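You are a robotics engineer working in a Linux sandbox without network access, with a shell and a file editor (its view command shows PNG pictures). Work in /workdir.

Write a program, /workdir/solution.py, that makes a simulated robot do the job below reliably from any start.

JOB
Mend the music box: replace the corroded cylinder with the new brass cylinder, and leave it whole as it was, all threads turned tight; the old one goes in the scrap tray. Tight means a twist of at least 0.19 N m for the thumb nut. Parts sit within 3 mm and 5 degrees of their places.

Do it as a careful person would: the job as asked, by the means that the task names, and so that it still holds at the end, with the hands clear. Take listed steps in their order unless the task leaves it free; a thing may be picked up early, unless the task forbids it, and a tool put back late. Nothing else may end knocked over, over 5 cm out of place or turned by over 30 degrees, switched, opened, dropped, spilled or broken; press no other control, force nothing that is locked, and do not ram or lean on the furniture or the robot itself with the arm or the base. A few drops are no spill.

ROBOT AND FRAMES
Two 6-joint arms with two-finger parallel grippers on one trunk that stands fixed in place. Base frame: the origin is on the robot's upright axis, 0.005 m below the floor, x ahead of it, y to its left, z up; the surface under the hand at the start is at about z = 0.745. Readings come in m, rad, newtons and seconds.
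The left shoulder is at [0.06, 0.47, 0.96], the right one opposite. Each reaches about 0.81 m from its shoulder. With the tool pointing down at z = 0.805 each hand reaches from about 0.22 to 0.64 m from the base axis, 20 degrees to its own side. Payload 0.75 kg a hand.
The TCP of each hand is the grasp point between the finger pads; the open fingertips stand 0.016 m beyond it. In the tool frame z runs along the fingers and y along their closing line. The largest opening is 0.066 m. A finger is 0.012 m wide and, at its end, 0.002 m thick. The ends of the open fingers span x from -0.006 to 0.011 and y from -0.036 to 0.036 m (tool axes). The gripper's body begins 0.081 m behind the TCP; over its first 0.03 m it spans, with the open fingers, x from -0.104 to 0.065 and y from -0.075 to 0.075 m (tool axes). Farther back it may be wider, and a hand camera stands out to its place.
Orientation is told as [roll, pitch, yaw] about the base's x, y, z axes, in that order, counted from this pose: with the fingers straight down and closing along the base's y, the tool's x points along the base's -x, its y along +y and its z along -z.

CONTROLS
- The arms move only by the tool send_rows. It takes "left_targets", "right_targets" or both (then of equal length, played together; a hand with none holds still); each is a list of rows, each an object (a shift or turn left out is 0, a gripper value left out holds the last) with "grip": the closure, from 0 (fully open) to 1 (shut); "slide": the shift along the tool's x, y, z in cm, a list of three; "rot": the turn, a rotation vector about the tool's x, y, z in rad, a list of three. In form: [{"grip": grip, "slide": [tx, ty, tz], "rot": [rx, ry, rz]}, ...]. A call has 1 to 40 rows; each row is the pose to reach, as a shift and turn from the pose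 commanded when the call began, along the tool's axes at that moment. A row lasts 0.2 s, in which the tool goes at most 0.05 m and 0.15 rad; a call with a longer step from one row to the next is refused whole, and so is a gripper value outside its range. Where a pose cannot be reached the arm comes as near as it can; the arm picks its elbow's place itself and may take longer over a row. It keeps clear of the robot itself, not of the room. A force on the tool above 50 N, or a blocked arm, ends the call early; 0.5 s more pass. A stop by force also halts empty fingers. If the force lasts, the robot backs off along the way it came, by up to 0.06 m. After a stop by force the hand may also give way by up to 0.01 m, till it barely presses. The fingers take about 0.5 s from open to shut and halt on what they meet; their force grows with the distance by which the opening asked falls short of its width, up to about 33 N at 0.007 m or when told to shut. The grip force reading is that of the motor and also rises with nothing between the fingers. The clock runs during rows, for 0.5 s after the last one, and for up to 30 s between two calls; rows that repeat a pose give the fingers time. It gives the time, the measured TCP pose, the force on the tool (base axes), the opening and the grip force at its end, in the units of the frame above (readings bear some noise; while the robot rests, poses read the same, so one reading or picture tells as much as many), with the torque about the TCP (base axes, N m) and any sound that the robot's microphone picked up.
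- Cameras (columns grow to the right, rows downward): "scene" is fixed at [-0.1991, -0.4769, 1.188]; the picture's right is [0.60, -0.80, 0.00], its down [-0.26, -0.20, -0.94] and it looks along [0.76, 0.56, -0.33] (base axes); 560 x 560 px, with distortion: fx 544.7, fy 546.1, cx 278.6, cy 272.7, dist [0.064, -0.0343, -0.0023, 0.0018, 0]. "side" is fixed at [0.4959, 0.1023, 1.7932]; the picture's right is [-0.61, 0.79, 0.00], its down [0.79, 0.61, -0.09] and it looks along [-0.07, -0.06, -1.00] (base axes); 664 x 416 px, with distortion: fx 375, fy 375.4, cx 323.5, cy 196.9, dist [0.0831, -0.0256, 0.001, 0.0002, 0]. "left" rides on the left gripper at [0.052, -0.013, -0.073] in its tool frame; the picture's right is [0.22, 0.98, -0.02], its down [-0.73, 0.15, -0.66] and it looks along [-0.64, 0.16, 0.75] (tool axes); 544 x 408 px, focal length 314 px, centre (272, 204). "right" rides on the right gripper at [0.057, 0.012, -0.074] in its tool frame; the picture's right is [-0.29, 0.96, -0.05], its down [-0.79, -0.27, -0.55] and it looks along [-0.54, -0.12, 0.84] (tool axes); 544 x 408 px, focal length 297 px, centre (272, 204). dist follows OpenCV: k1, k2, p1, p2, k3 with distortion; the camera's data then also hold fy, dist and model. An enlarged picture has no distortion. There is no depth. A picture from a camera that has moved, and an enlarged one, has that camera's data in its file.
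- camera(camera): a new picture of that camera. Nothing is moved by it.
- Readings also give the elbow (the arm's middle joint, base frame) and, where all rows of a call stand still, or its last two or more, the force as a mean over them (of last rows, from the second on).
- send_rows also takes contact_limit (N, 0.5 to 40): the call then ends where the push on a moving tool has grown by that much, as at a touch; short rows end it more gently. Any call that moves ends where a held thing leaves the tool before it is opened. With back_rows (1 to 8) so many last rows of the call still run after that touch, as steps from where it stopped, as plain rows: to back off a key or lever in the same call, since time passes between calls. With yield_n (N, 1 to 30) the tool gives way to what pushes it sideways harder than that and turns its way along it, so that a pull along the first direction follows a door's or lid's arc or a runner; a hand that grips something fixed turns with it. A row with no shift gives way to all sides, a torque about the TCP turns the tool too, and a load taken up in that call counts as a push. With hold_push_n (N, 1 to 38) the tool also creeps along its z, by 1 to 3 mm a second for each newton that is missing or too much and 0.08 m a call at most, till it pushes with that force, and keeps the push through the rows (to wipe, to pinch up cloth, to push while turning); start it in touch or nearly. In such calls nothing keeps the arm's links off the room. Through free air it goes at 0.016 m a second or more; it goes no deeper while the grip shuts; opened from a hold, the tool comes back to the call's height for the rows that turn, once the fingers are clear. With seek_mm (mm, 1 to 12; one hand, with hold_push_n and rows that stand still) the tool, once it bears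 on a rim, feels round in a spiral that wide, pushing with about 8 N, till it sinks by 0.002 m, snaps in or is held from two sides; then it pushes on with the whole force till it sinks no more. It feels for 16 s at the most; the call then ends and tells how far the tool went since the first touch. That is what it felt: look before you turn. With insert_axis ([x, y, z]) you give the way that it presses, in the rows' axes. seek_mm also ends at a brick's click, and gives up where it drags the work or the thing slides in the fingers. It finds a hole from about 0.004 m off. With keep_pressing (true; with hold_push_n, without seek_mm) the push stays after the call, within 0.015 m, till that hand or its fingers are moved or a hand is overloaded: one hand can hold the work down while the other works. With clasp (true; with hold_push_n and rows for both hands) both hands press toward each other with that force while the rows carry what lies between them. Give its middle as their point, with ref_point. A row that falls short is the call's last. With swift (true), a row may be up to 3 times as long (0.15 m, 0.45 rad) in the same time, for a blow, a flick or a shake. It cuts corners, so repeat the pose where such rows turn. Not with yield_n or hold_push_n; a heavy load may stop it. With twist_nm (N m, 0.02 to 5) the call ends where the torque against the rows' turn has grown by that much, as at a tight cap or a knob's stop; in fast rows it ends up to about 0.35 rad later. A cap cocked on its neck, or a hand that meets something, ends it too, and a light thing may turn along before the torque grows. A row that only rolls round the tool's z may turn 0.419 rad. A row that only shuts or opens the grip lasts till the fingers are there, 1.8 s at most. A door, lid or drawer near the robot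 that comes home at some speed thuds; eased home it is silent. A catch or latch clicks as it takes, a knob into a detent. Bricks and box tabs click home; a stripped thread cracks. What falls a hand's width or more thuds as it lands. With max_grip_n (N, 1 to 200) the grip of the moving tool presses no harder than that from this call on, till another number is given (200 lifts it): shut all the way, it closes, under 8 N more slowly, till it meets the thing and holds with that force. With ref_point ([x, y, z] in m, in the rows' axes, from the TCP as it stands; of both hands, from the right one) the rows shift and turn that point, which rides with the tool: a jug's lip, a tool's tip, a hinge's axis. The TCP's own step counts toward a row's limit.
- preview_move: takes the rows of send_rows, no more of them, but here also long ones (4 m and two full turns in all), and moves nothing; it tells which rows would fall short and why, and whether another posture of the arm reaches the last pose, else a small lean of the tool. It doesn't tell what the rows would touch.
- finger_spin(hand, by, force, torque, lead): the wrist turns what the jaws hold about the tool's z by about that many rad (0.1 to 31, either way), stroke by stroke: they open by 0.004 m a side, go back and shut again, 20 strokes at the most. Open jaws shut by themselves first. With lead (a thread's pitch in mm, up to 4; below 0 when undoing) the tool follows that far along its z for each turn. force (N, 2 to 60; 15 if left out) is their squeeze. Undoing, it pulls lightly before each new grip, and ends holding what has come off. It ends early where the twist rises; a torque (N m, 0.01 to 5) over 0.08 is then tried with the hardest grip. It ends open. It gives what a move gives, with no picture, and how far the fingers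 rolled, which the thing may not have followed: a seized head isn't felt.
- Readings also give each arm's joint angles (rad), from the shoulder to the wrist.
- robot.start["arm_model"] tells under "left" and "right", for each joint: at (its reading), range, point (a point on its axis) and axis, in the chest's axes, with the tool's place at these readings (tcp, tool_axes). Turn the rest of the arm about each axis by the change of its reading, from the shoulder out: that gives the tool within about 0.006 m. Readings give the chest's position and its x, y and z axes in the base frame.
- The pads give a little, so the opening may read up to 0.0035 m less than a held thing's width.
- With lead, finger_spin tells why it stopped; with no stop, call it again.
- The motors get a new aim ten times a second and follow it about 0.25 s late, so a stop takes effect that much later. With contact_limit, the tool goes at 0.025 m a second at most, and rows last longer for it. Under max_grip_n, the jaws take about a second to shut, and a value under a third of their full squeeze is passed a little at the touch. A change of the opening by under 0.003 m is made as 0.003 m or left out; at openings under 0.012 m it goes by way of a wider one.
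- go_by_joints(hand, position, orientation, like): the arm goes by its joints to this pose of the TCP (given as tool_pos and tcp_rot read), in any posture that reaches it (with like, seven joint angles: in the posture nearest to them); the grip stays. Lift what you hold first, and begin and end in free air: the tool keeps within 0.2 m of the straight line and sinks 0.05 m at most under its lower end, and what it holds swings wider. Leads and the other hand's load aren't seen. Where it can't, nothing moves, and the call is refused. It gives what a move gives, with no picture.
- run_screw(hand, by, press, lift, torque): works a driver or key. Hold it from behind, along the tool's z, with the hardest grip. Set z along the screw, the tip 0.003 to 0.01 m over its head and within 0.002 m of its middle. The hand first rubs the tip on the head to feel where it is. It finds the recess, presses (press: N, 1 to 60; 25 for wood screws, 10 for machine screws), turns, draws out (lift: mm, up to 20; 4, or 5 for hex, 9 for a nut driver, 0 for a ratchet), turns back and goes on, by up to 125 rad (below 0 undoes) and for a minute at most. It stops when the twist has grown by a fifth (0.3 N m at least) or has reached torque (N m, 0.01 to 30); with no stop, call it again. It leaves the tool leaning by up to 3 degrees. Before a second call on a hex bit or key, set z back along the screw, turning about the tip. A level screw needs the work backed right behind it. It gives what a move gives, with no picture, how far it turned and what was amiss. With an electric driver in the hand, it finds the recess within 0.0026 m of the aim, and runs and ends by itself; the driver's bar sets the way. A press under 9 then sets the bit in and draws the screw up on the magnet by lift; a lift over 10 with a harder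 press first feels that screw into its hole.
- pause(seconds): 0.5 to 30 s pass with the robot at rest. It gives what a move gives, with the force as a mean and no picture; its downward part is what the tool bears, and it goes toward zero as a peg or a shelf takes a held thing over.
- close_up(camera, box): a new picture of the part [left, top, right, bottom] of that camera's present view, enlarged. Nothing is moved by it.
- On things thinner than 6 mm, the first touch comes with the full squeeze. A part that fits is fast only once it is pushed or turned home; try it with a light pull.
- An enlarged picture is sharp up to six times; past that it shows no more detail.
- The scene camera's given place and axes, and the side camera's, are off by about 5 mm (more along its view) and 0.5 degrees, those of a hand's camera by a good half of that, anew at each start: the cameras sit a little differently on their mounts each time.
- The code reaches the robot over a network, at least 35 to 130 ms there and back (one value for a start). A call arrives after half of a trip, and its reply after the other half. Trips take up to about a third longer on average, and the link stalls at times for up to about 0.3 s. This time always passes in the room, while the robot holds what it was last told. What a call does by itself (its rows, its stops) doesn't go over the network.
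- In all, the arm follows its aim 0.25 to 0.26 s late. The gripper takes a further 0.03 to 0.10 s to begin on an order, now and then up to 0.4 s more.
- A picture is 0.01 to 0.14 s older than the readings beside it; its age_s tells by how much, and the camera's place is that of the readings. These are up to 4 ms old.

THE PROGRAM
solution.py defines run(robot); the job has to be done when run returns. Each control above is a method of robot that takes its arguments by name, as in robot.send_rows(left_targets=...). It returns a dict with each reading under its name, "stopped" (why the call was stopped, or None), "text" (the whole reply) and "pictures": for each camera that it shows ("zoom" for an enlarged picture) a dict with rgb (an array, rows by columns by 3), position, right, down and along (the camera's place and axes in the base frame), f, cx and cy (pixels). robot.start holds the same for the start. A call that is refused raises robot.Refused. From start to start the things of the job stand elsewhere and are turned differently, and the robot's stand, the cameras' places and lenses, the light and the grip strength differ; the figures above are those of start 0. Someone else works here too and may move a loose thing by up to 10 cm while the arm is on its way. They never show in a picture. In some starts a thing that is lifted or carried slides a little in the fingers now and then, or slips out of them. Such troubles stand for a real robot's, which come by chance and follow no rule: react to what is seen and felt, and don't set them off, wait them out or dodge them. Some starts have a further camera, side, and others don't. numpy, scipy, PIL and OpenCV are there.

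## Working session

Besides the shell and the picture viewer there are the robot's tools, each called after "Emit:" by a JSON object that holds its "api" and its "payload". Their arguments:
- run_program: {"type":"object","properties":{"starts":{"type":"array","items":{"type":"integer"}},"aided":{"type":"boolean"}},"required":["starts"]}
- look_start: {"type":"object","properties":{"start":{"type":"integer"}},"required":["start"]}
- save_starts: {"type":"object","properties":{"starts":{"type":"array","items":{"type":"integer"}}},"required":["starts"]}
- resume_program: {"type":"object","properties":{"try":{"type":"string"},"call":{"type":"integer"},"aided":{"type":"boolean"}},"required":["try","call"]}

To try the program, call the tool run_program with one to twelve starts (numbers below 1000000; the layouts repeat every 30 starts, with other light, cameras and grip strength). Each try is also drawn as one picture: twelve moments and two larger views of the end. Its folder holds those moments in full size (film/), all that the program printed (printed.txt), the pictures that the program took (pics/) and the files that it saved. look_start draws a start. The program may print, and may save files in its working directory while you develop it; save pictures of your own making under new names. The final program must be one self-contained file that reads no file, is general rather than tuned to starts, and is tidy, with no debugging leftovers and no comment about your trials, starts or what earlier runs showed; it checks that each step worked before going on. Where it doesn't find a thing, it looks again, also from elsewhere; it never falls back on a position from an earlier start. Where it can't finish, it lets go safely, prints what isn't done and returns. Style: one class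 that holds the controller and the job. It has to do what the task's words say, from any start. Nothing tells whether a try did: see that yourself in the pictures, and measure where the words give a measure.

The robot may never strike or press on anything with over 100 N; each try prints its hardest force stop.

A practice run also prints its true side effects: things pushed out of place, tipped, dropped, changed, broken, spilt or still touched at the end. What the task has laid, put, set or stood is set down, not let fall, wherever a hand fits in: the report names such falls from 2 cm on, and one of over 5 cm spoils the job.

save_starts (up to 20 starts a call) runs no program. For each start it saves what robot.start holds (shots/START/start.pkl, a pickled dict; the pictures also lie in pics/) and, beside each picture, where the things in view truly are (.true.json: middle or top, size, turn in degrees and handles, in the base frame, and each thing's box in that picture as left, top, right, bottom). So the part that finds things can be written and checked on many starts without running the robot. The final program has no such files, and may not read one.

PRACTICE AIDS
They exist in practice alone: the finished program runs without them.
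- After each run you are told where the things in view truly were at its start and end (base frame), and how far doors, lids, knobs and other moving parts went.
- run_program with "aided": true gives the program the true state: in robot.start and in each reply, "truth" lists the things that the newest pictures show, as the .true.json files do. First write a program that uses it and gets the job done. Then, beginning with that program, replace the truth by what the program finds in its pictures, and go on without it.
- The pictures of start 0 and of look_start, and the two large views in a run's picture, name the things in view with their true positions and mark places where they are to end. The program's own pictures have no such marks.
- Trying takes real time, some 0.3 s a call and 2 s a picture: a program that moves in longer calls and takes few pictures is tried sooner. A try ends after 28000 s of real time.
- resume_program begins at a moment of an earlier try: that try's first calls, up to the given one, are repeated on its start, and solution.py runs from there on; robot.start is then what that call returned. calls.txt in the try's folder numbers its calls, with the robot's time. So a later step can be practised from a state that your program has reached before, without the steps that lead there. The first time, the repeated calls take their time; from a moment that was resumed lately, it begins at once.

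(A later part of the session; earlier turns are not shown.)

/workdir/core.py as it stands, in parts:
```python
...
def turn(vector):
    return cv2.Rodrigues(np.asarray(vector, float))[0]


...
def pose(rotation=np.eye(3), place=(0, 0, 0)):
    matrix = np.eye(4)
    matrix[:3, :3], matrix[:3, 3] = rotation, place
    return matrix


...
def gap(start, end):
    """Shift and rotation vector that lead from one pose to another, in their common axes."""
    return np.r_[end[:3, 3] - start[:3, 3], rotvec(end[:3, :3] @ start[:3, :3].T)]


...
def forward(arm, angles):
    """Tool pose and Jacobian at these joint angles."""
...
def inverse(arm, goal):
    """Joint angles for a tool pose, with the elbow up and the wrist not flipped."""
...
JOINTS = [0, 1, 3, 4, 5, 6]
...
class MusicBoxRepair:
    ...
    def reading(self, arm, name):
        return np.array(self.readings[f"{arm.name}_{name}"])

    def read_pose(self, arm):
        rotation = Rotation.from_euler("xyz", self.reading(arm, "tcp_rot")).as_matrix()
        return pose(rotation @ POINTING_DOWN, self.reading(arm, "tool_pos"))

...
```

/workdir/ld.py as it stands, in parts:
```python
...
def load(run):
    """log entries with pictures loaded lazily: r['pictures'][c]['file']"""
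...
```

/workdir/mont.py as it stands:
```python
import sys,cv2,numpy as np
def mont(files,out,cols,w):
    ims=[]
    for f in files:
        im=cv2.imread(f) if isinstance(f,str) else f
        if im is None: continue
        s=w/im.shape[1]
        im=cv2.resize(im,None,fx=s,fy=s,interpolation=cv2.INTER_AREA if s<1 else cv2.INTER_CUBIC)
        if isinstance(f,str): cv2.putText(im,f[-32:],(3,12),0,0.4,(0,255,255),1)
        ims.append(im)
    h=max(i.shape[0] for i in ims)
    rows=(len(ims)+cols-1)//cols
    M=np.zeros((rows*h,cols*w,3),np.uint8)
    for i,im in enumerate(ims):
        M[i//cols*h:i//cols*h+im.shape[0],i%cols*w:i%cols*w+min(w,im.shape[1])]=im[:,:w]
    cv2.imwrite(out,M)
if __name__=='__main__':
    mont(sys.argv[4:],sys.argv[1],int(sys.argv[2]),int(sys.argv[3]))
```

```bash
cd /workdir; for s in 1 5; do echo == $s; grep -v "learn\|tighten" runs/006_start$s/printed.txt | sed -e "s/('thumb', //g; s/('music', //g" | awk '/box q/{q=$3;next} /part/{p=$5;next} /nut in box/{printf "%s q %s %s ",$0,q,p;next} {print}' | cut -c1-190 | head -$((s==1?62:100)) | tail -n +$((s==1?8:45)); done
```

```text
== 1
   lower [ 0.06 -0.14 -0.14] [ 0.63 -0.58  0.23] 0.5 [0.7 0.2 2.7]
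  nut in box [ 0.02  0.23 -0.2 ] q 0.64 0.54 [[0.39, -0.132, 0.777], -105.0, 0), [0.436, -0.068, 0.819], 46.0, 0), [0.397, -0.211, 0.819], -23.0, 0)]
   settle 0 [ 0.07 -0.11  0.03] [ 0.66 -0.59  0.28]
  loosen tq [-0.04  0.24 -0.07] f [1.5 1.5 6.6] w 26.5 q6 1.513 z 827.7
  loosen tq [-0.03  0.32 -0.1 ] f [2.3 1.6 5.9] w 26.5 q6 1.506 z 827.7
  loosen tq [-0.15  0.39 -0.12] f [3.  2.6 7.8] w 26.5 q6 1.491 z 827.7
  loosen tq [-0.13  0.32 -0.1 ] f [3.2 2.1 8.3] w 26.5 q6 1.480 z 827.7
  loosen tq [-0.08  0.28 -0.11] f [2.6 2.4 7.9] w 26.5 q6 1.466 z 827.7
  loosen tq [-0.04  0.24 -0.08] f [2.1 2.  6.9] w 26.5 q6 1.457 z 827.7
  loosen tq [ 0.04  0.2  -0.1 ] f [2.4 2.  8.6] w 26.5 q6 1.442 z 827.7
  loosen tq [-0.25  0.16  0.  ] f [ 3.1  1.7 10.4] w 26.5 q6 1.424 z 827.6
  loosen tq [ 0.27 -0.33 -0.03] f [-2.8 -3.5  6.8] w 26.5 q6 1.414 z 827.7
  loosen tq [-0.01  0.11 -0.05] f [2.4 2.7 7.4] w 26.5 q6 1.405 z 827.7
stroke 0 tq [ 0.07 -0.23  0.  ] f [0.6 1.  8.1] w 26.5 q6 -1.621 z 827.8
  nut in box [0.21 0.27 0.04] q 0.56 0.53 [[0.389, -0.132, 0.777], -105.0, 0), [0.436, -0.068, 0.819], 46.0, 0), [0.397, -0.211, 0.82], 156.0, 0)]
   settle 3 [-0.31  0.14  4.06] [ 0.6  -0.22 -0.02]
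stroke 1 tq [ 0.22 -0.46 -0.02] f [-3.5 -2.2  5. ] w 26.2 q6 -1.625 z 824.1
  nut in box [0.05 0.27 0.29] q 0.56 0.53 [[0.39, -0.132, 0.777], -105.0, 0), [0.436, -0.068, 0.819], 46.0, 0), [0.398, -0.211, 0.82], -24.0, 0)]
   settle 0 [-0.27  0.36  5.08] [ 0.63 -0.47 -0.36]
stroke 2 tq [ 0.32 -0.46 -0.01] f [-0.7 -0.2  1.5] w 26.2 q6 -1.630 z 823.8
  nut in box [0.24 0.19 0.61] q 0.51 0.53 [[0.39, -0.132, 0.777], -105.0, 0), [0.437, -0.068, 0.819], 46.0, 0), [0.398, -0.211, 0.821], 155.0, 0)]
   settle 2 [0.13 0.06 5.69] [ 0.37 -0.19  0.36]
stroke 3 tq [ 0.11 -0.01 -0.03] f [-0.9 -1.5  5.4] w 26.2 q6 -1.618 z 823.5
  nut in box [0.12 0.25 1.08] q 0.50 0.52 [[0.39, -0.132, 0.777], -105.0, 0), [0.437, -0.068, 0.819], 46.0, 0), [0.398, -0.211, 0.821], -25.0, 0)]
   settle 9 [0.22 0.05 5.67] [ 0.48 -0.32  0.13]
stroke 4 tq [ 0.19 -0.28  0.01] f [-2.6 -1.1  1.1] w 26.2 q6 -1.614 z 824.1
  nut in box [ 1.01 -0.58  1.5 ] q 0.49 0.53 [[0.39, -0.132, 0.777], -105.0, 0), [0.437, -0.068, 0.819], 46.0, 0), [0.398, -0.211, 0.822], 153.0, 0)]
   settle 3 [0.12 0.23 5.54] [ 0.68 -0.54  0.27]
stroke 5 tq [ 0.22 -0.28 -0.06] f [ 0.3 -0.7  0.5] w 26.0 q6 -1.620 z 824.8
  nut in box [ 1.36 -0.66  2.19] q 0.49 0.53 [[0.39, -0.132, 0.777], -105.0, 0), [0.436, -0.068, 0.819], 46.0, 0), [0.397, -0.211, 0.822], -28.0, 0)]
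   settle 3 [ 0.23 -0.33  6.61] [ 0.59 -0.59  0.01]
stroke 6 tq [ 0.1  -0.07 -0.05] f [-0.1  0.5  0.2] w 25.2 q6 -1.618 z 823.5
  nut in box [0.36 0.38 2.91] q 0.50 0.56 [[0.389, -0.132, 0.777], -106.0, 0), [0.436, -0.068, 0.819], 46.0, 0), [0.397, -0.211, 0.823], 151.0, 0)]
   settle 0 [0.41 0.14 7.34] [ 0.82 -0.69 -0.33]
stroke 7 tq [ 0.27 -0.33 -0.08] f [ 0.1 -0.1  1.3] w 25.0 q6 -1.613 z 824.0
  nut in box [0.48 0.39 3.38] q 0.51 0.53 [[0.389, -0.132, 0.777], -106.0, 0), [0.436, -0.069, 0.819], 46.0, 0), [0.396, -0.212, 0.823], -31.0, 0)]
   settle 2 [-0.1  -0.06  7.85] [ 0.65 -0.71  0.19]
stroke 8 tq [ 0.1  -0.61  0.04] f [1.4 1.2 1.2] w 24.8 q6 -1.627 z 824.1
  nut in box [0.47 0.31 3.98] q 0.54 0.56 [[0.389, -0.132, 0.777], -106.0, 0), [0.436, -0.069, 0.819], 46.0, 0), [0.396, -0.211, 0.824], 149.0, 0)]
   settle 9 [1.2  0.49 8.13] [ 0.89 -1.    0.01]
stroke 9 tq [ 0.32 -0.63 -0.05] f [-2.7 -2.2  0.5] w 24.6 q6 -1.623 z 824.3
  nut in box [0.5  0.47 4.43] q 0.50 0.54 [[0.389, -0.132, 0.777], -106.0, 0), [0.436, -0.068, 0.819], 46.0, 0), [0.396, -0.211, 0.824], -32.0, 0)]
   settle 9 [-0.97  0.73  7.85] [ 0.9  -0.47  0.24]
stroke 10 tq [ 0.09 -0.18 -0.1 ] f [-1.  -0.8  1. ] w 24.6 q6 -1.625 z 824.9
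  nut in box [0.18 0.12 4.65] q 0.50 0.56 [[0.389, -0.132, 0.777], -106.0, 0), [0.436, -0.068, 0.819], 46.0, 0), [0.396, -0.211, 0.825], 148.0, 0)]
   settle 1 [ 0.05 -0.26  8.08] [ 0.52 -0.79  0.12]
stroke 11 tq [-0.17  0.09  0.01] f [2.9 0.9 0.8] w 24.6 q6 -1.623 z 825.2
  nut in box [ 0.19 -0.11  4.82] q 0.50 0.53 [[0.389, -0.132, 0.777], -106.0, 0), [0.436, -0.068, 0.819], 46.0, 0), [0.396, -0.211, 0.825], -33.0, 0)]
   settle 0 [0.33 0.02 7.86] [ 0.55 -0.99  0.14]
stroke 12 tq [ 0.17 -0.11 -0.04] f [-0.7 -1.7 -1.4] w 24.8 q6 -1.621 z 825.6
  nut in box [0.58 0.28 4.65] q 0.48 0.58 [[0.389, -0.132, 0.777], -106.0, 0), [0.436, -0.069, 0.819], 46.0, 0), [0.397, -0.212, 0.825], 147.0, 0)]
   settle 2 [0.14 0.3  7.32] [ 0.79 -0.95  0.25]
stroke 13 tq [ 0.09 -0.05 -0.04] f [ 4.2  3.7 -0.5] w 24.4 q6 -1.621 z 825.9
  nut in box [0.6  0.74 4.6 ] q 0.50 0.59 [[0.389, -0.132, 0.777], -106.0, 0), [0.436, -0.069, 0.819], 45.0, 0), [0.396, -0.212, 0.825], -37.0, 0)]
   settle 9 [0.21 0.2  6.84] [ 0.94 -0.95 -0.08]
== 5
stroke 8 tq [ 0.31 -0.39 -0.04] f [0.8 1.9 1.2] w 24.6 q6 -1.585 z 831.5
  nut in box [1.75 1.67 3.9 ] q 0.50 0.62 [[0.405, -0.183, 0.779], -150.0, 0), [0.481, -0.171, 0.821], 62.0, 0), [0.357, -0.242, 0.825], -125.0, 0)]
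   settle 0 [ 0.29 -0.2   4.76] [ 1.61 -1.37 -0.38]
stroke 9 tq [-0.14  0.16  0.02] f [2.3 3.2 1.4] w 24.6 q6 -1.592 z 832.0
  nut in box [0.58 0.44 5.55] q 0.50 0.62 [[0.405, -0.183, 0.779], -150.0, 0), [0.481, -0.171, 0.821], 62.0, 0), [0.356, -0.242, 0.826], 52.0, 0)]
   settle 2 [-0.09  0.25  5.13] [ 1.58 -1.43  0.27]
stroke 10 tq [ 0.1  -0.04 -0.07] f [1.7 2.  1. ] w 24.6 q6 -1.595 z 833.8
  nut in box [0.54 0.53 5.72] q 0.50 0.59 [[0.405, -0.183, 0.779], -150.0, 0), [0.48, -0.171, 0.821], 62.0, 0), [0.356, -0.242, 0.826], -130.0, 0)]
   settle 0 [0.12 0.05 4.13] [ 1.67 -1.63 -0.23]
stroke 11 tq [ 0.09 -0.21  0.01] f [1.7 2.  0.6] w 24.6 q6 -1.604 z 834.9
  nut in box [0.8  0.54 5.35] q 0.51 0.59 [[0.405, -0.183, 0.779], -150.0, 0), [0.48, -0.171, 0.821], 62.0, 0), [0.356, -0.242, 0.826], 52.0, 0)]
   settle 0 [ 0.24 -0.25  3.86] [ 1.61 -1.55 -0.2 ]
stroke 12 tq [ 0.21 -0.16 -0.07] f [ 0.4  1.3 -0.1] w 24.6 q6 -1.595 z 834.6
  nut in box [0.71 1.1  4.83] q 0.53 0.62 [[0.404, -0.183, 0.779], -150.0, 0), [0.48, -0.171, 0.821], 62.0, 0), [0.356, -0.242, 0.826], -129.0, 0)]
   settle 0 [-0.32 -0.04  2.84] [ 1.75 -1.54 -0.18]
stroke 13 tq [ 0.05 -0.09 -0.02] f [ 0.6  1.  -0.6] w 24.6 q6 -1.599 z 834.9
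  nut in box [0.67 1.14 5.07] q 0.53 0.63 [[0.404, -0.183, 0.779], -150.0, 0), [0.48, -0.172, 0.821], 62.0, 0), [0.356, -0.242, 0.826], 50.0, 0)]
   settle 2 [ 0.3  -0.01  2.49] [ 1.75 -1.54  0.34]
   slack 3 0.8 [ 4.   4.4 -4.4]
   rise [ 0.57  0.53 -0.2 ] [-0.26  0.07  0.09] [ 0.8  1.6 -6. ]
[[0.404, -0.183, 0.779], -150.0, 0), [0.48, -0.172, 0.821], 62.0, 0), [0.356, -0.243, 0.832], 140.0, 3)]
   slack 1 0.8 [ 1.9  1.2 -7. ]
   rise [0.83 0.32 3.67] [ 0.01  0.01 -0.17] [ 0.8  0.6 -5.5]
   rise [-0.94 -0.39 -1.  ] [-0.21  0.21 -0.3 ] [ 1.8  1.1 -4.8]
[[0.404, -0.183, 0.779], -150.0, 0), [0.48, -0.172, 0.821], 62.0, 0), [0.357, -0.243, 0.845], 140.0, 3)]
   slack 5 -1.2 [-1.8 -2.4  2.2]
   lower [-2.69 -0.82 -2.09] [-0.34  0.08  0.1 ] 2.1 [-1.2 -0.4  2.9]
   lower [ 0.46 -0.15  0.78] [-0.16 -0.83  0.08] 1.3 [-3.7 -2.   0.7]
   settle 9 [  1.7    0.82 -18.53] [ 0.12 -0.12 -0.17]
   lower [ -1.04  -0.9  -18.02] [-0.43  0.68  0.16] 1.5 [-1.4 -0.9  0.3]
   lower [ -0.85  -0.9  -17.33] [-0.46  0.61 -0.36] 2.8 [-1.7 -1.4  2.8]
   lower [ -0.94  -0.89 -17.23] [-0.4   0.64 -0.13] 4.7 [-3.2 -2.5  9.3]
   lower [ -1.04  -0.88 -17.22] [-0.4   0.64 -0.13] 6.7 [ 0.8  0.2 10.9]
[[0.404, -0.183, 0.779], -150.0, 0), [0.48, -0.172, 0.821], 62.0, 0), [0.357, -0.241, 0.834], 141.0, 3)]
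tq [ 0.03 -0.04  0.03] f [-1.9 -4.4 17.1] w 24.6 q6 1.520 z 843.2 [[0.404, -0.183, 0.779], -150.0, 0), [0.48, -0.172, 0.821], 62.0, 0), [0.36, -0.244, 0.834], 51.0, 1)]
  nut in box [ 0.14  1.69 17.42] q 0.55 0.13 [[0.404, -0.183, 0.779], -150.0, 0), [0.48, -0.172, 0.821], 62.0, 0), [0.492, -0.382, 0.744], 16.0, 180)]
   settle 3 [-0.11  0.31 12.89] [ 1.47 -1.34 -0.06]
stroke 0 tq [0.11 0.   0.03] f [-2.5 -1.5  1.4] w 5.8 q6 1.527 z 836.7
  nut in box [-0.42  3.52 18.72] q 0.56 0.19 [[0.404, -0.183, 0.779], -150.0, 0), [0.48, -0.172, 0.821], 62.0, 0), [0.492, -0.382, 0.744], 16.0, 180)]
   settle 1 [ 0.36 -0.34 14.7 ] [ 1.75 -0.92 -0.22]
STOP t: 299.9
left_tool_pos: [0.3271, 0.5207, 1.0553]
left_tcp_rot: [-0.023, 0.005, 0.183]
left_contact_force: [-1.8, 0.5, -0.3]
left_wrist_torque: [0.06, 0.03, 0.03]
left_gripper_width: 0.0659
left_gripper_force: 0.0
left_joint angles: [-0.204, -0.283, 0.0, 1.885, 0.023, 1.546, -0.023]
left_elbow: [0.0341, 0.465, 1.2648]
right_tool_pos: [0.3539, -0.2412, 0.8333]
right_tcp_rot: [-0.044, 0.047, 0.977]
right_contact_force: [-0.2, -0.7, 2.8]
right_wrist_torque: [0.13, -0.04, -0.03]
right_gripper_width: 0.0
right_gripper_force: 25.5
right_joint angles: [0.691, 0.318, 0.0, 1.957, -0.07, 0.904, -0.244]
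```

```bash
cd /workdir; for s in 1 3; do echo == $s; grep -v "learn\|tighten\|^left\|^right\|^chest" runs/006_start$s/printed.txt | sed -e "s/('thumb', //g; s/('music', //g" | awk '/box q/{q=$3;next} /part/{p=$5;next} /nut in box/{printf "%s q %s %s ",$0,q,p;next} {print}' | cut -c1-190 | sed -n '/stroke 13/,$p' | head -34; done; python3 mont.py v/a.png 5 300 $(ls runs/006_start1/pics/*zoom.png | head -5) $(ls runs/006_start3/pics/*zoom.png | head -5) $(ls runs/006_start5/pics/*zoom.png | head -5)
```

```text
== 1
stroke 13 tq [ 0.09 -0.05 -0.04] f [ 4.2  3.7 -0.5] w 24.4 q6 -1.621 z 825.9
  nut in box [0.6  0.74 4.6 ] q 0.50 0.59 [[0.389, -0.132, 0.777], -106.0, 0), [0.436, -0.069, 0.819], 45.0, 0), [0.396, -0.212, 0.825], -37.0, 0)]
   settle 9 [0.21 0.2  6.84] [ 0.94 -0.95 -0.08]
   slack 3 3.1 [ 7.5  6.7 -4.2]
   rise [ 0.42 -0.42  2.56] [-0.2   0.15 -0.41] [ 3.8  2.7 -6.4]
   rise [ 0.72 -0.1   1.08] [-0.01 -0.   -0.14] [ 3.7  2.3 -7. ]
   rise [ 0.36  0.35 -1.31] [-0.13  0.18  0.36] [ 4.2  3.6 -4.8]
[[0.389, -0.133, 0.777], -106.0, 0), [0.436, -0.069, 0.819], 45.0, 0), [0.396, -0.212, 0.832], 51.0, 0)]
   slack 0 1.2 [ 3.1  3.1 -5.9]
   rise [1.37 0.88 4.22] [ 0.21 -0.13 -0.05] [ 0.4  0.9 -5.6]
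   rise [-0.13 -0.33  1.01] [ 0.2  -0.14 -0.08] [ 0.8  1.4 -6.7]
   rise [-0.1  -0.27 -0.28] [ 0.19 -0.14 -0.09] [ 0.8  0.9 -6.9]
[[0.389, -0.133, 0.777], -106.0, 0), [0.436, -0.069, 0.819], 45.0, 0), [0.396, -0.212, 0.844], 51.0, 0)]
   slack 8 -1.7 [-3.3 -3.1  0.4]
   lower [-0.73 -0.49 -0.79] [-0.38 -0.41  0.23] 0.8 [-1.2 -0.5  1.9]
   lower [-1.13 -0.48  0.31] [-0.37 -0.4  -0.05] 0.5 [-0.5 -2.7  0.8]
   settle 1 [ -0.04  -0.1  -18.78] [ 0.11 -0.13  0.  ]
   lower [  0.04   0.03 -18.48] [ 0.12 -0.13  0.01] 1.7 [0.9 1.2 1.8]
   lower [ -0.24   0.04 -17.68] [ 0.08 -0.08  0.01] 2.9 [0.9 1.  2.2]
   lower [ -0.42   0.9  -14.39] [ 0.1  -0.06  0.03] 1.6 [-0.9 -2.6  1.5]
   lower [ -0.32   0.94 -12.57] [ 0.04 -0.33  0.05] 1.8 [-1.5 -1.6  2.2]
   lower [ -0.59   1.01 -10.29] [ 0.07 -0.44 -0.17] 1.5 [-1.  -1.2  3.3]
   lower [-0.5   0.7  -8.29] [-0.04 -0.47 -0.04] 1.5 [ 0.6 -1.2  2.4]
   lower [-0.66  0.72 -8.23] [-0.18 -0.65 -0.03] 3.4 [-2. -3.  8.]
   lower [-0.62  0.81 -8.12] [-0.29 -0.6  -0.02] 5.3 [ 1.1 -2.2 11.3]
[[0.389, -0.133, 0.777], -106.0, 0), [0.436, -0.069, 0.819], 45.0, 0), [0.395, -0.212, 0.825], 51.0, 0)]
tq [ 0.09 -0.09  0.08] f [-1.9 -3.9 11.8] w 24.1 q6 1.499 z 826.9 [[0.389, -0.133, 0.777], -106.0, 0), [0.436, -0.069, 0.819], 45.0, 0), [0.395, -0.212, 0.824], -39.0, 0)]
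  nut in box [-0.65 -0.1   4.57] q 0.60 0.56 [[0.386, -0.132, 0.777], -107.0, 0), [0.435, -0.069, 0.819], 44.0, 0), [0.392, -0.211, 0.824], -40.0, 0)]
   settle 9 [ 0.16 -0.78 12.05] [-3.52 -5.12 -0.27]
stroke 0 tq [ 0.   -0.07  0.05] f [-1.7 -8.3  9.1] w 0.0 q6 1.384 z 822.2
  nut in box [ 0.27 -0.27  2.46] q 0.09 0.21 [[0.361, -0.092, 0.777], -117.0, 0), [0.42, -0.038, 0.819], 34.0, 0), [0.352, -0.171, 0.825], 51.0, 0)]
   settle 5 [ 0.46  0.09 10.55] [ 0.43 -2.75  0.04]
stroke 1 tq [ 0.03  0.05 -0.06] f [ 0.8 -0.4  1.5] w 0.0 q6 1.487 z 821.4
  nut in box [ 0.64 -0.04 -0.04] q 0.09 0.23 [[0.361, -0.092, 0.777], -117.0, 0), [0.42, -0.038, 0.819], 34.0, 0), [0.352, -0.171, 0.825], 51.0, 0)]
== 3
stroke 13 tq [-0.05  0.12 -0.05] f [-2.4 -2.3 -0.4] w 0.0 q6 -1.576 z 820.1
  nut in box [ 5.59 -1.9   5.71] q 0.08 0.15 [[0.491, -0.023, 0.777], -136.0, 0), [0.557, 0.005, 0.814], -136.0, 0), [0.461, -0.087, 0.819], -151.0, 0)]
   settle 5 [ 0.04 -0.14  8.3 ] [ 1.1  -0.28  0.16]
   slack 4 1.8 [ 8.8  9.4 -3.2]
   rise [ 1.28  0.94 -0.82] [ 0.12 -0.12 -0.02] [-0.8 -0.8 -3.5]
[[0.491, -0.023, 0.777], -136.0, 0), [0.557, 0.005, 0.814], -136.0, 0), [0.461, -0.087, 0.819], -151.0, 0)]
   slack 1 3.0 [ 8.2  9.7 -3.3]
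   rise [0.31 0.32 4.53] [ 0.08 -0.08  0.09] [ 1.4  1.8 -5.1]
   rise [0.32 0.36 1.02] [ 0.08 -0.09  0.07] [ 1.8  1.1 -5.5]
   rise [-0.99 -0.94 -3.39] [-0.05  0.02  0.12] [-0.3 -0.2 -3.7]
[[0.491, -0.023, 0.777], -136.0, 0), [0.557, 0.005, 0.814], -136.0, 0), [0.461, -0.087, 0.819], -151.0, 0)]
   slack 1 -0.8 [ 8.3 10.2 -0.9]
   lower [ -0.09   0.   -10.1 ] [-1.25  0.59 -0.12] 8.0 [2.1 2.7 0.7]
   lower [-1.2  -1.07 -7.25] [-1.76  1.06 -0.21] 13.1 [3.4 3.1 2.1]
   settle 9 [ -0.46  -0.66 -24.48] [ 0.09 -0.07  0.02]
   lower [ -1.15  -0.39 -23.56] [ 0.17 -0.06 -0.11] 0.3 [1.1 1.5 1.9]
   lower [ -0.34  -0.41 -23.17] [ 0.22 -0.19  0.01] 1.9 [-2.5 -2.7  1.3]
   lower [ -0.45  -0.59 -22.98] [ 0.13 -0.11  0.02] 3.7 [1.6 1.4 2.8]
   lower [ -0.65  -0.58 -21.87] [ 0.13 -0.11  0.02] 4.6 [0.8 0.9 3.2]
   lower [  0.15   0.43 -18.87] [ 0.22 -0.18 -0.09] 3.6 [0.8 1.1 3. ]
   lower [  0.77   1.03 -15.84] [ 0.52 -0.45  0.03] 2.6 [-3.  -3.7  1.5]
   lower [  0.97   0.96 -14.13] [ 0.45 -0.53  0.03] 2.9 [-4.6 -4.8  1.9]
   lower [ -0.23  -0.38 -10.63] [ 0.24 -0.34  0.05] 1.4 [ 0.2 -1.1  2.4]
   lower [ -1.24  -1.17 -10.55] [0.02 0.01 0.06] 3.3 [1.2 0.7 2.5]
   lower [-0.83 -0.8  -9.14] [ 0.15 -0.26  0.05] 3.9 [0.2 0.3 2.5]
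   lower [ 2.1   2.22 -3.26] [ 1.01 -1.02  0.05] 0.0 [-7.9 -9.1  1.4]
   lower [ 0.69  1.05 -2.59] [ 0.63 -0.68  0.06] 1.4 [-5.4 -6.   2.8]
   lower [ 0.69  1.1  -1.59] [ 0.47 -0.69  0.19] 2.4 [-3.2 -3.3  6.5]
   lower [ 0.67  1.04 -1.51] [ 0.39 -0.76 -0.1 ] 3.9 [ -9.1 -10.7   7.5]
   lower [-0.65 -0.72 -1.26] [-0.11 -0.47 -0.08] 5.1 [-4.9 -5.6  9.7]
[[0.493, -0.021, 0.777], -136.0, 0), [0.558, 0.006, 0.814], -136.0, 0), [0.462, -0.085, 0.819], -151.0, 0)]
tq [-0.12  0.21 -0.02] f [-7.4 -7.   5.3] w 0.0 q6 1.545 z 812.0 [[0.493, -0.021, 0.777], -136.0, 0), [0.559, 0.006, 0.814], -136.0, 0), [0.462, -0.085, 0.819], -151.0, 0)]
  nut in box [ 0.12  2.79 -2.1 ] q 0.05 0.14 [[0.511, 0.0, 0.777], -136.0, 0), [0.577, 0.028, 0.814], -136.0, 0), [0.481, -0.064, 0.819], -172.0, 0)]
   settle 3 [ 0.33 -0.14 11.76] [-0.6   1.1  -0.22]
```

View /workdir/v/a.png

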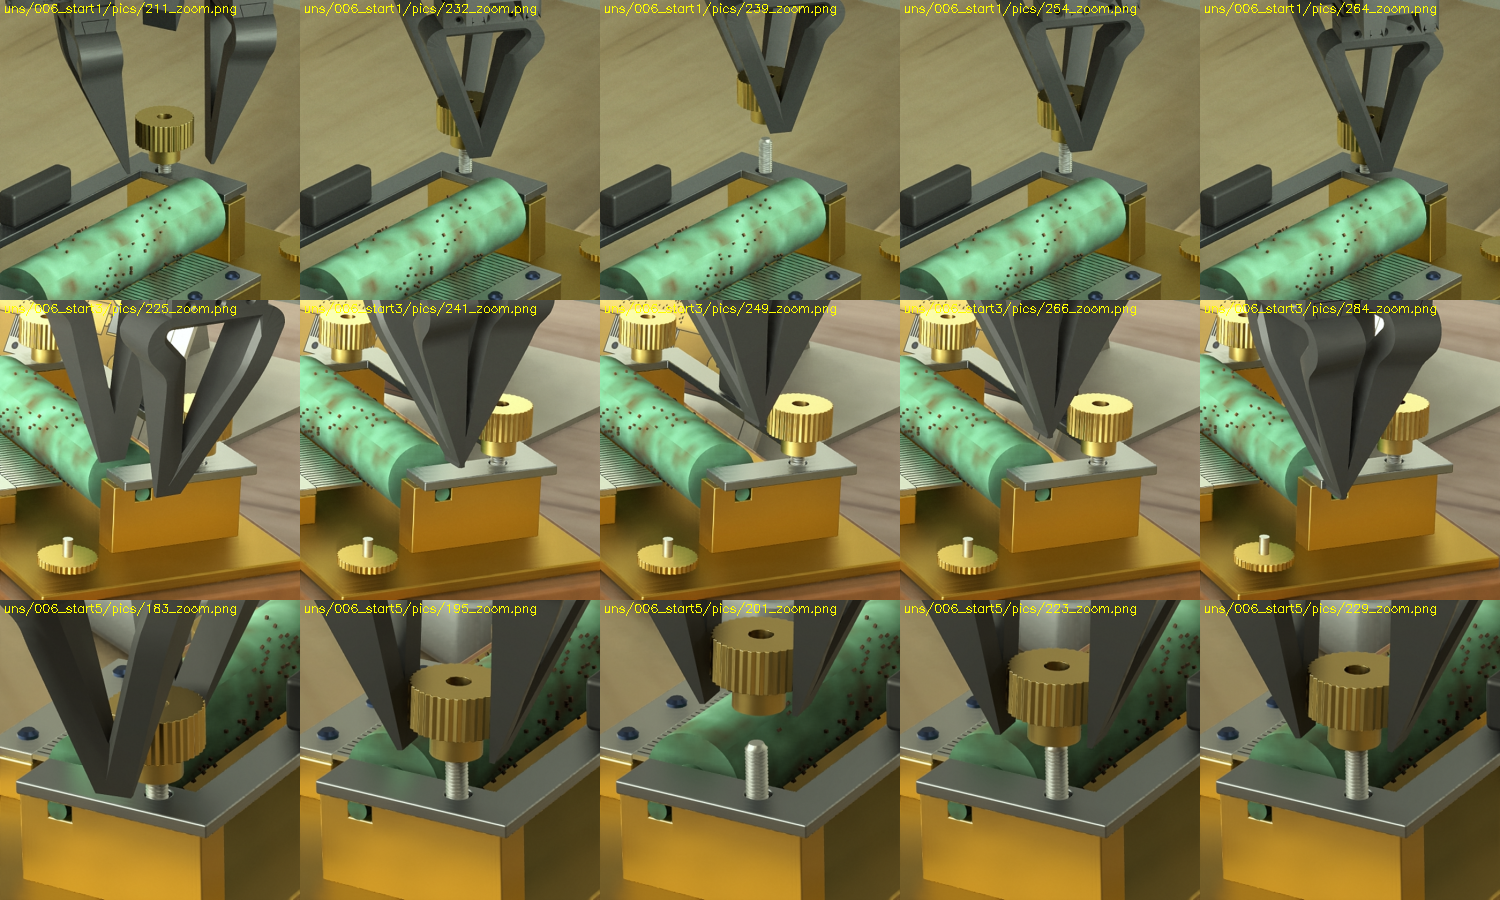

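```bash
cd /workdir; export OMP_NUM_THREADS=1 OPENBLAS_NUM_THREADS=1
cat > t4.py <<'E'
from core import *
import pickle,sys
import matplotlib; matplotlib.use('Agg')
E
python3 t4.py 2>&1 | tail -1
cat > plot.py <<'E'
import cv2,numpy as np
COL=[(200,0,0),(0,0,220),(0,150,0),(0,140,220),(160,0,160),(90,90,90)]
def plot(series,title='',w=750,h=200,xs=None,dots=False,ylim=None):
    im=np.full((h,w,3),255,np.uint8)
    series=[np.asarray(s,float) for s in series];xs=[np.arange(len(s)) for s in series] if xs is None else [np.asarray(x,float) for x in xs]
    lo,hi=ylim or (min(np.nanmin(s) for s in series),max(np.nanmax(s) for s in series));x0,x1=min(x.min() for x in xs),max(x.max() for x in xs)
    f=lambda x,y:np.c_[45+(x-x0)/(x1-x0+1e-9)*(w-55),h-15-(y-lo)/(hi-lo+1e-9)*(h-30)].astype(np.int32)
    for v in np.linspace(lo,hi,5):
        p=f(np.array([x0,x1]),np.array([v,v]));cv2.line(im,tuple(p[0]),tuple(p[1]),(225,225,225));cv2.putText(im,'%.3g'%v,(0,p[0][1]+4),0,.38,(0,0,0))
    for v in np.linspace(x0,x1,5):
        p=f(np.array([v]),np.array([lo]));cv2.putText(im,'%.3g'%v,(p[0][0]-18,h-2),0,.38,(0,0,0))
    for i,(x,s) in enumerate(zip(xs,series)):
        P=f(x,s)
        if not dots:cv2.polylines(im,[P],False,COL[i%6],1,cv2.LINE_AA)
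        for p in P:cv2.circle(im,tuple(p),2 if dots else 1,COL[i%6],-1)
    cv2.putText(im,title,(50,12),0,.45,(0,0,0));return im
E
cat > t4.py <<'E'
from core import *
from plot import plot
from mont import mont
import pickle,sys
def calls(run,name='right'):
    L=pickle.load(open(f'runs/{run}/log.pkl','rb'))
    j=MusicBoxRepair(SimpleNamespace(start=L[0][2]));a=getattr(j,name);out=[]
    for n,kw,r,t in L[1:]:
        if name+'_tool_pos' not in r: continue
        j.readings=r
        rows=kw.get(name+'_targets')
        if rows:
            w=rows[-1];a.command=a.command@pose(turn(w.get('rot',[0,0,0])),np.array(w.get('slide',[0,0,0]))/100)
            if r['stopped'] or 'out of reach' in r['text']:a.command=j.read_pose(a)
        q=inverse(a,j.read_pose(a));c=inverse(a,a.command)
        tau=forward(a,q)[1].T@np.r_[j.reading(a,'contact_force'),j.reading(a,'wrist_torque')]
        out.append((c,q,tau,j.reading(a,'joint angles')[JOINTS]))
    return [np.array(x) for x in zip(*out)]
if __name__=='__main__':
    c,q,tau,qr=[x[int(sys.argv[2]):int(sys.argv[3])] for x in calls(sys.argv[1])]
    ims=[]
    for k in range(5):
        o=q[0,k];ims+=[plot([np.degrees(c[:,k]-o),np.degrees(q[:,k]-o)],f'joint {k} cmd(blue) q(red)',900),plot([tau[:,k]],'tau vs lag',450,xs=[np.degrees(c-q)[:,k]],dots=True)]
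    cv2.imwrite('v/a.png',np.vstack([np.hstack(ims[i:i+2]) for i in range(0,10,2)]))
E
python3 t4.py 006_start5 12 230
```

```text
ModuleNotFoundError: No module named 'matplotlib'
```

View /workdir/v/a.png

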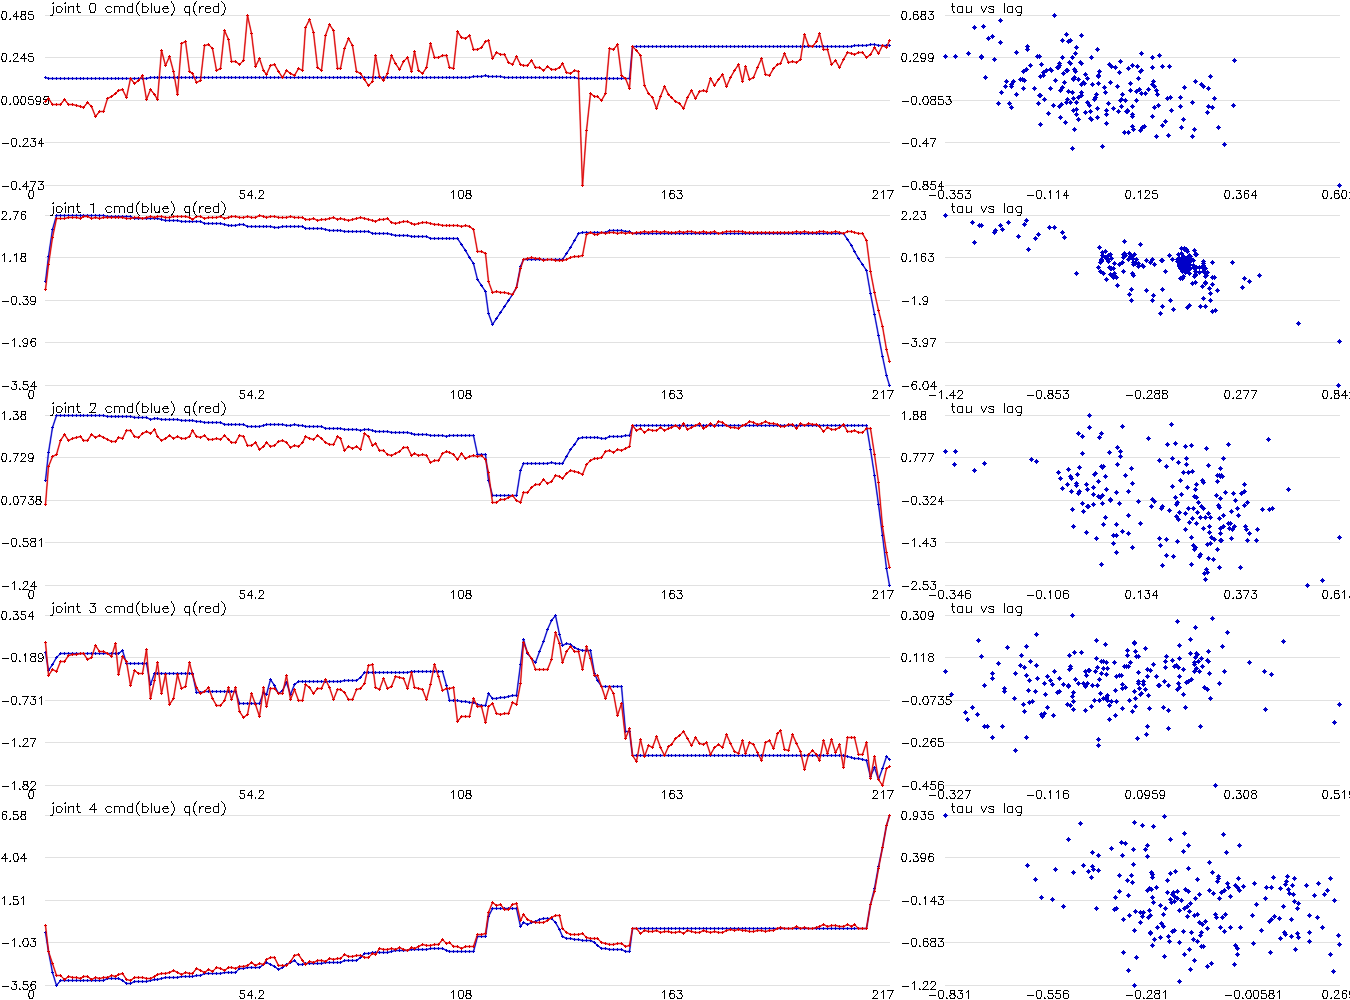

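```bash
cd /workdir; export OMP_NUM_THREADS=1 OPENBLAS_NUM_THREADS=1
cat > t5.py <<'E'
from core import *
import pickle,sys
np.set_printoptions(precision=2,suppress=True,linewidth=200,sign=' ',floatmode='fixed')
L=pickle.load(open('runs/006_start5/log.pkl','rb'))
j=MusicBoxRepair(SimpleNamespace(start=L[0][2]));a=j.right
R=[r for n,kw,r,t in L[1:] if 'right_tool_pos' in r][170:205]
q0=np.array(R[0]['right_joint angles'])[JOINTS];p0=np.array(R[0]['right_tool_pos'])
for r in R:
    j.readings=r;q=j.reading(a,'joint angles')[JOINTS];g=gap(forward(a,q)[0],j.read_pose(a))
    print(((q-q0)*1000).round().astype(int),(r['right_tool_pos']-p0)*1000,r['right_tcp_rot'],'read-fk',g*1000,np.array(r['right_wrist_torque']))
print(R[-1]['text'])
E
python3 t5.py
```

```text
[ 0  0  0  0  0  0] [ 0.00  0.00  0.00] [-0.02, 0.058, 1.423] read-fk [ 0.23  0.05  0.14 -0.19 -1.64  0.18] [ 0.00  0.05 -0.02]
[ 2  0  0 -4  0 25] [ 0.00  0.10  0.00] [-0.022, 0.059, 1.401] read-fk [ 0.27  0.02  0.11  0.59  0.03 -1.34] [ 0.08 -0.05 -0.01]
[  0   0   0   0   0  25] [-0.10  0.00  0.00] [-0.021, 0.058, 1.398] read-fk [ 0.13  0.05  0.14 -0.62 -1.09  0.19] [ 0.07 -0.20  0.07]
[ 2  0  0 -2  0 47] [-0.10  0.00  0.00] [-0.022, 0.057, 1.379] read-fk [ 0.38 -0.31  0.13  1.13  0.06 -0.09] [-0.03  0.17 -0.05]
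[  0   0   0   2   0  60] [-0.20  0.00 -0.10] [-0.022, 0.056, 1.363] read-fk [ 0.24 -0.18  0.06 -0.38 -1.29  1.47] [ 0.03 -0.12  0.05]
[  2   0   0   0   0  74] [-0.20  0.00 -0.10] [-0.022, 0.056, 1.349] read-fk [ 0.48 -0.54  0.04  0.67  0.52 -1.85] [ 0.07  0.00 -0.03]
[  0   0   0   2   0  88] [-0.20  0.00 -0.10] [-0.023, 0.054, 1.335] read-fk [ 0.23 -0.18  0.06  1.08 -1.04  1.48] [ 0.03 -0.14  0.08]
[   0    0    0    0    0  109] [-0.30  0.10 -0.10] [-0.024, 0.056, 1.314] read-fk [-0.08  0.15  0.04 -0.12  0.70  0.20] [-0.03  0.10 -0.02]
[  2   0   0  -2   0 121] [-0.30  0.10 -0.10] [-0.026, 0.056, 1.303] read-fk [ 0.17 -0.21  0.03  0.43  0.47 -2.01] [-0.06  0.19 -0.07]
[   0    0    0    2    0  133] [-0.30  0.10 -0.10] [-0.026, 0.054, 1.29] read-fk [ 0.13 -0.08  0.06 -0.12 -1.27  1.56] [ 0.06 -0.18  0.06]
[  2   0   0  -2   0 154] [-0.40  0.10 -0.10] [-0.028, 0.054, 1.271] read-fk [ 0.07 -0.21  0.03  1.45  0.01 -0.96] [-0.05  0.11 -0.02]
[  2   0   0  -2   0 166] [-0.40  0.10 -0.10] [-0.028, 0.055, 1.258] read-fk [ 0.06 -0.20  0.03  0.38  1.05 -1.98] [ 0.09 -0.16  0.06]
[   2    0    0    0    2  184] [-0.40  0.10 -0.10] [-0.029, 0.054, 1.241] read-fk [ 0.57 -0.17  0.03  1.00 -1.56  0.44] [ 0.11 -0.06 -0.01]
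[  2   0   0  -2   2 199] [-0.50  0.10 -0.10] [-0.032, 0.054, 1.225] read-fk [ 0.26  0.06  0.01  1.02 -2.50 -1.72] [ 0.12 -0.12  0.01]
[  2   0   0  -2   2 212] [-0.50  0.10 -0.10] [-0.031, 0.054, 1.213] read-fk [ 0.26  0.06  0.01  1.23 -0.75 -0.80] [ 0.11 -0.19  0.07]
[   2    0    0    2    2  229] [-0.80  0.30 -0.20] [-0.032, 0.052, 1.194] read-fk [ 0.37 -0.20 -0.05  0.20 -3.29 -0.20] [ 0.10 -0.01  0.00]
[   2    0    0    0    2  241] [-0.80  0.40 -0.20] [-0.033, 0.052, 1.183] read-fk [ 0.16  0.13 -0.07  0.89 -2.52 -0.46] [ 0.15 -0.09  0.05]
[   2    0    0    2    2  253] [-0.90  0.30 -0.20] [-0.031, 0.052, 1.169] read-fk [ 0.27 -0.20 -0.06  0.36 -0.91 -1.30] [ 0.07 -0.18  0.09]
[   2    0    0    0    2  269] [-0.90  0.30 -0.20] [-0.033, 0.053, 1.155] read-fk [ 0.06  0.03 -0.07 -0.30 -0.39 -0.52] [ 0.09 -0.01 -0.03]
[   2    0    0    0    2  285] [-0.90  0.30 -0.20] [-0.035, 0.053, 1.14] read-fk [ 0.06  0.03 -0.07 -1.26 -1.21  0.56] [ 0.17 -0.08 -0.01]
[  3   0   0  -2   2 302] [-1.00  0.40 -0.20] [-0.036, 0.053, 1.124] read-fk [-0.02  0.07 -0.09 -0.67 -0.06 -0.72] [ 0.12 -0.10 -0.01]
[   2    0    0    0    2  318] [-1.00  0.20 -0.20] [-0.035, 0.051, 1.105] read-fk [-0.05 -0.06 -0.07  0.25 -0.00 -1.51] [ 0.04  0.02 -0.02]
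[  3   0   0  -2   2 334] [-1.00  0.30 -0.20] [-0.038, 0.051, 1.094] read-fk [-0.03 -0.02 -0.09 -0.07 -0.70  1.32] [-0.01  0.09 -0.02]
[   2    0    0    0    2  344] [-1.00  0.20 -0.20] [-0.037, 0.049, 1.08] read-fk [-0.05 -0.06 -0.07  0.89 -1.09 -0.46] [ 0.07 -0.18  0.09]
[   2    0    0    0    2  362] [-1.00  0.20 -0.20] [-0.038, 0.049, 1.065] read-fk [-0.05 -0.06 -0.07  0.25 -0.86  2.55] [ 0.16 -0.09  0.02]
[  3   0   0  -2   2 377] [-1.00  0.30 -0.20] [-0.04, 0.049, 1.049] read-fk [-0.03 -0.02 -0.09  0.30 -0.69 -0.67] [ 0.16 -0.06  0.01]
[  3   0   0  -4   3 393] [-1.10  0.30 -0.20] [-0.042, 0.049, 1.035] read-fk [-0.19  0.34 -0.11  0.97 -1.17  0.15] [ 0.12 -0.08 -0.03]
[   2    0    0    0    3  411] [-1.20  0.30 -0.20] [-0.04, 0.047, 1.014] read-fk [-0.11  0.18 -0.08  1.19 -1.31  0.61] [ 0.14 -0.12  0.03]
[   2    0    0    0    3  419] [-1.20  0.30 -0.20] [-0.04, 0.047, 1.005] read-fk [-0.11  0.18 -0.08  1.12 -0.82 -0.41] [ 0.14 -0.11  0.01]
[  3   0   0  -2   3 437] [-1.20  0.30 -0.20] [-0.042, 0.047, 0.989] read-fk [-0.09  0.12 -0.10  1.06 -0.40 -0.64] [ 0.16 -0.11  0.02]
[   3    0    0    2    3  452] [-1.80  0.60 -0.10] [-0.04, 0.047, 0.974] read-fk [-0.27 -0.05  0.04 -0.29  0.25  1.82] [ 0.11 -0.17  0.06]
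[   3    0    0    2    5  466] [-1.90  0.70 -0.10] [-0.04, 0.047, 0.958] read-fk [-0.08  0.32  0.02  0.96 -0.36 -0.11] [ 0.00  0.05 -0.03]
[   3    0    0    0    5  482] [-1.70  0.50 -0.10] [-0.044, 0.047, 0.944] read-fk [-0.09  0.35  0.01 -0.28 -1.63  0.76] [ 0.07 -0.05 -0.03]
[  3   0   0  -2   5 503] [-1.50  0.20 -0.10] [-0.045, 0.046, 0.925] read-fk [-0.10  0.29 -0.01  0.94 -0.71  1.47] [-0.01  0.11 -0.04]
[   3    0    0    2    5  513] [-1.90  0.60 -0.10] [-0.043, 0.045, 0.911] read-fk [-0.08  0.22  0.02  0.53 -1.04 -0.06] [ 0.09 -0.19  0.07]
t: 352.4
left_tool_pos: [0.3271, 0.5207, 1.0553]
left_tcp_rot: [-0.023, 0.005, 0.183]
left_contact_force: [-1.0, -0.6, -0.9]
left_wrist_torque: [0.07, 0.01, 0.0]
left_gripper_width: 0.0659
left_gripper_force: 0.1
left_joint angles: [-0.204, -0.283, 0.0, 1.885, 0.023, 1.546, -0.023]
left_elbow: [0.0341, 0.465, 1.2648]
right_tool_pos: [0.3535, -0.2413, 0.833]
right_tcp_rot: [-0.043, 0.045, 0.911]
right_contact_force: [-2.4, -2.4, -0.9]
right_wrist_torque: [0.09, -0.19, 0.07]
right_gripper_width: 0.0
right_gripper_force: 25.2
right_joint angles: [0.689, 0.318, 0.0, 1.957, -0.066, 0.904, -0.182]
right_elbow: [0.176, -0.3751, 1.2261]
right joints allow a turn about the tool's z of: [3.142, -2.793]
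chest position: [-0.0, 0.0, 0.9602]
chest axes: [[1.0, 0.0, 0.0], [0.0, 1.0, 0.0], [0.0, 0.0, 1.0]]
```

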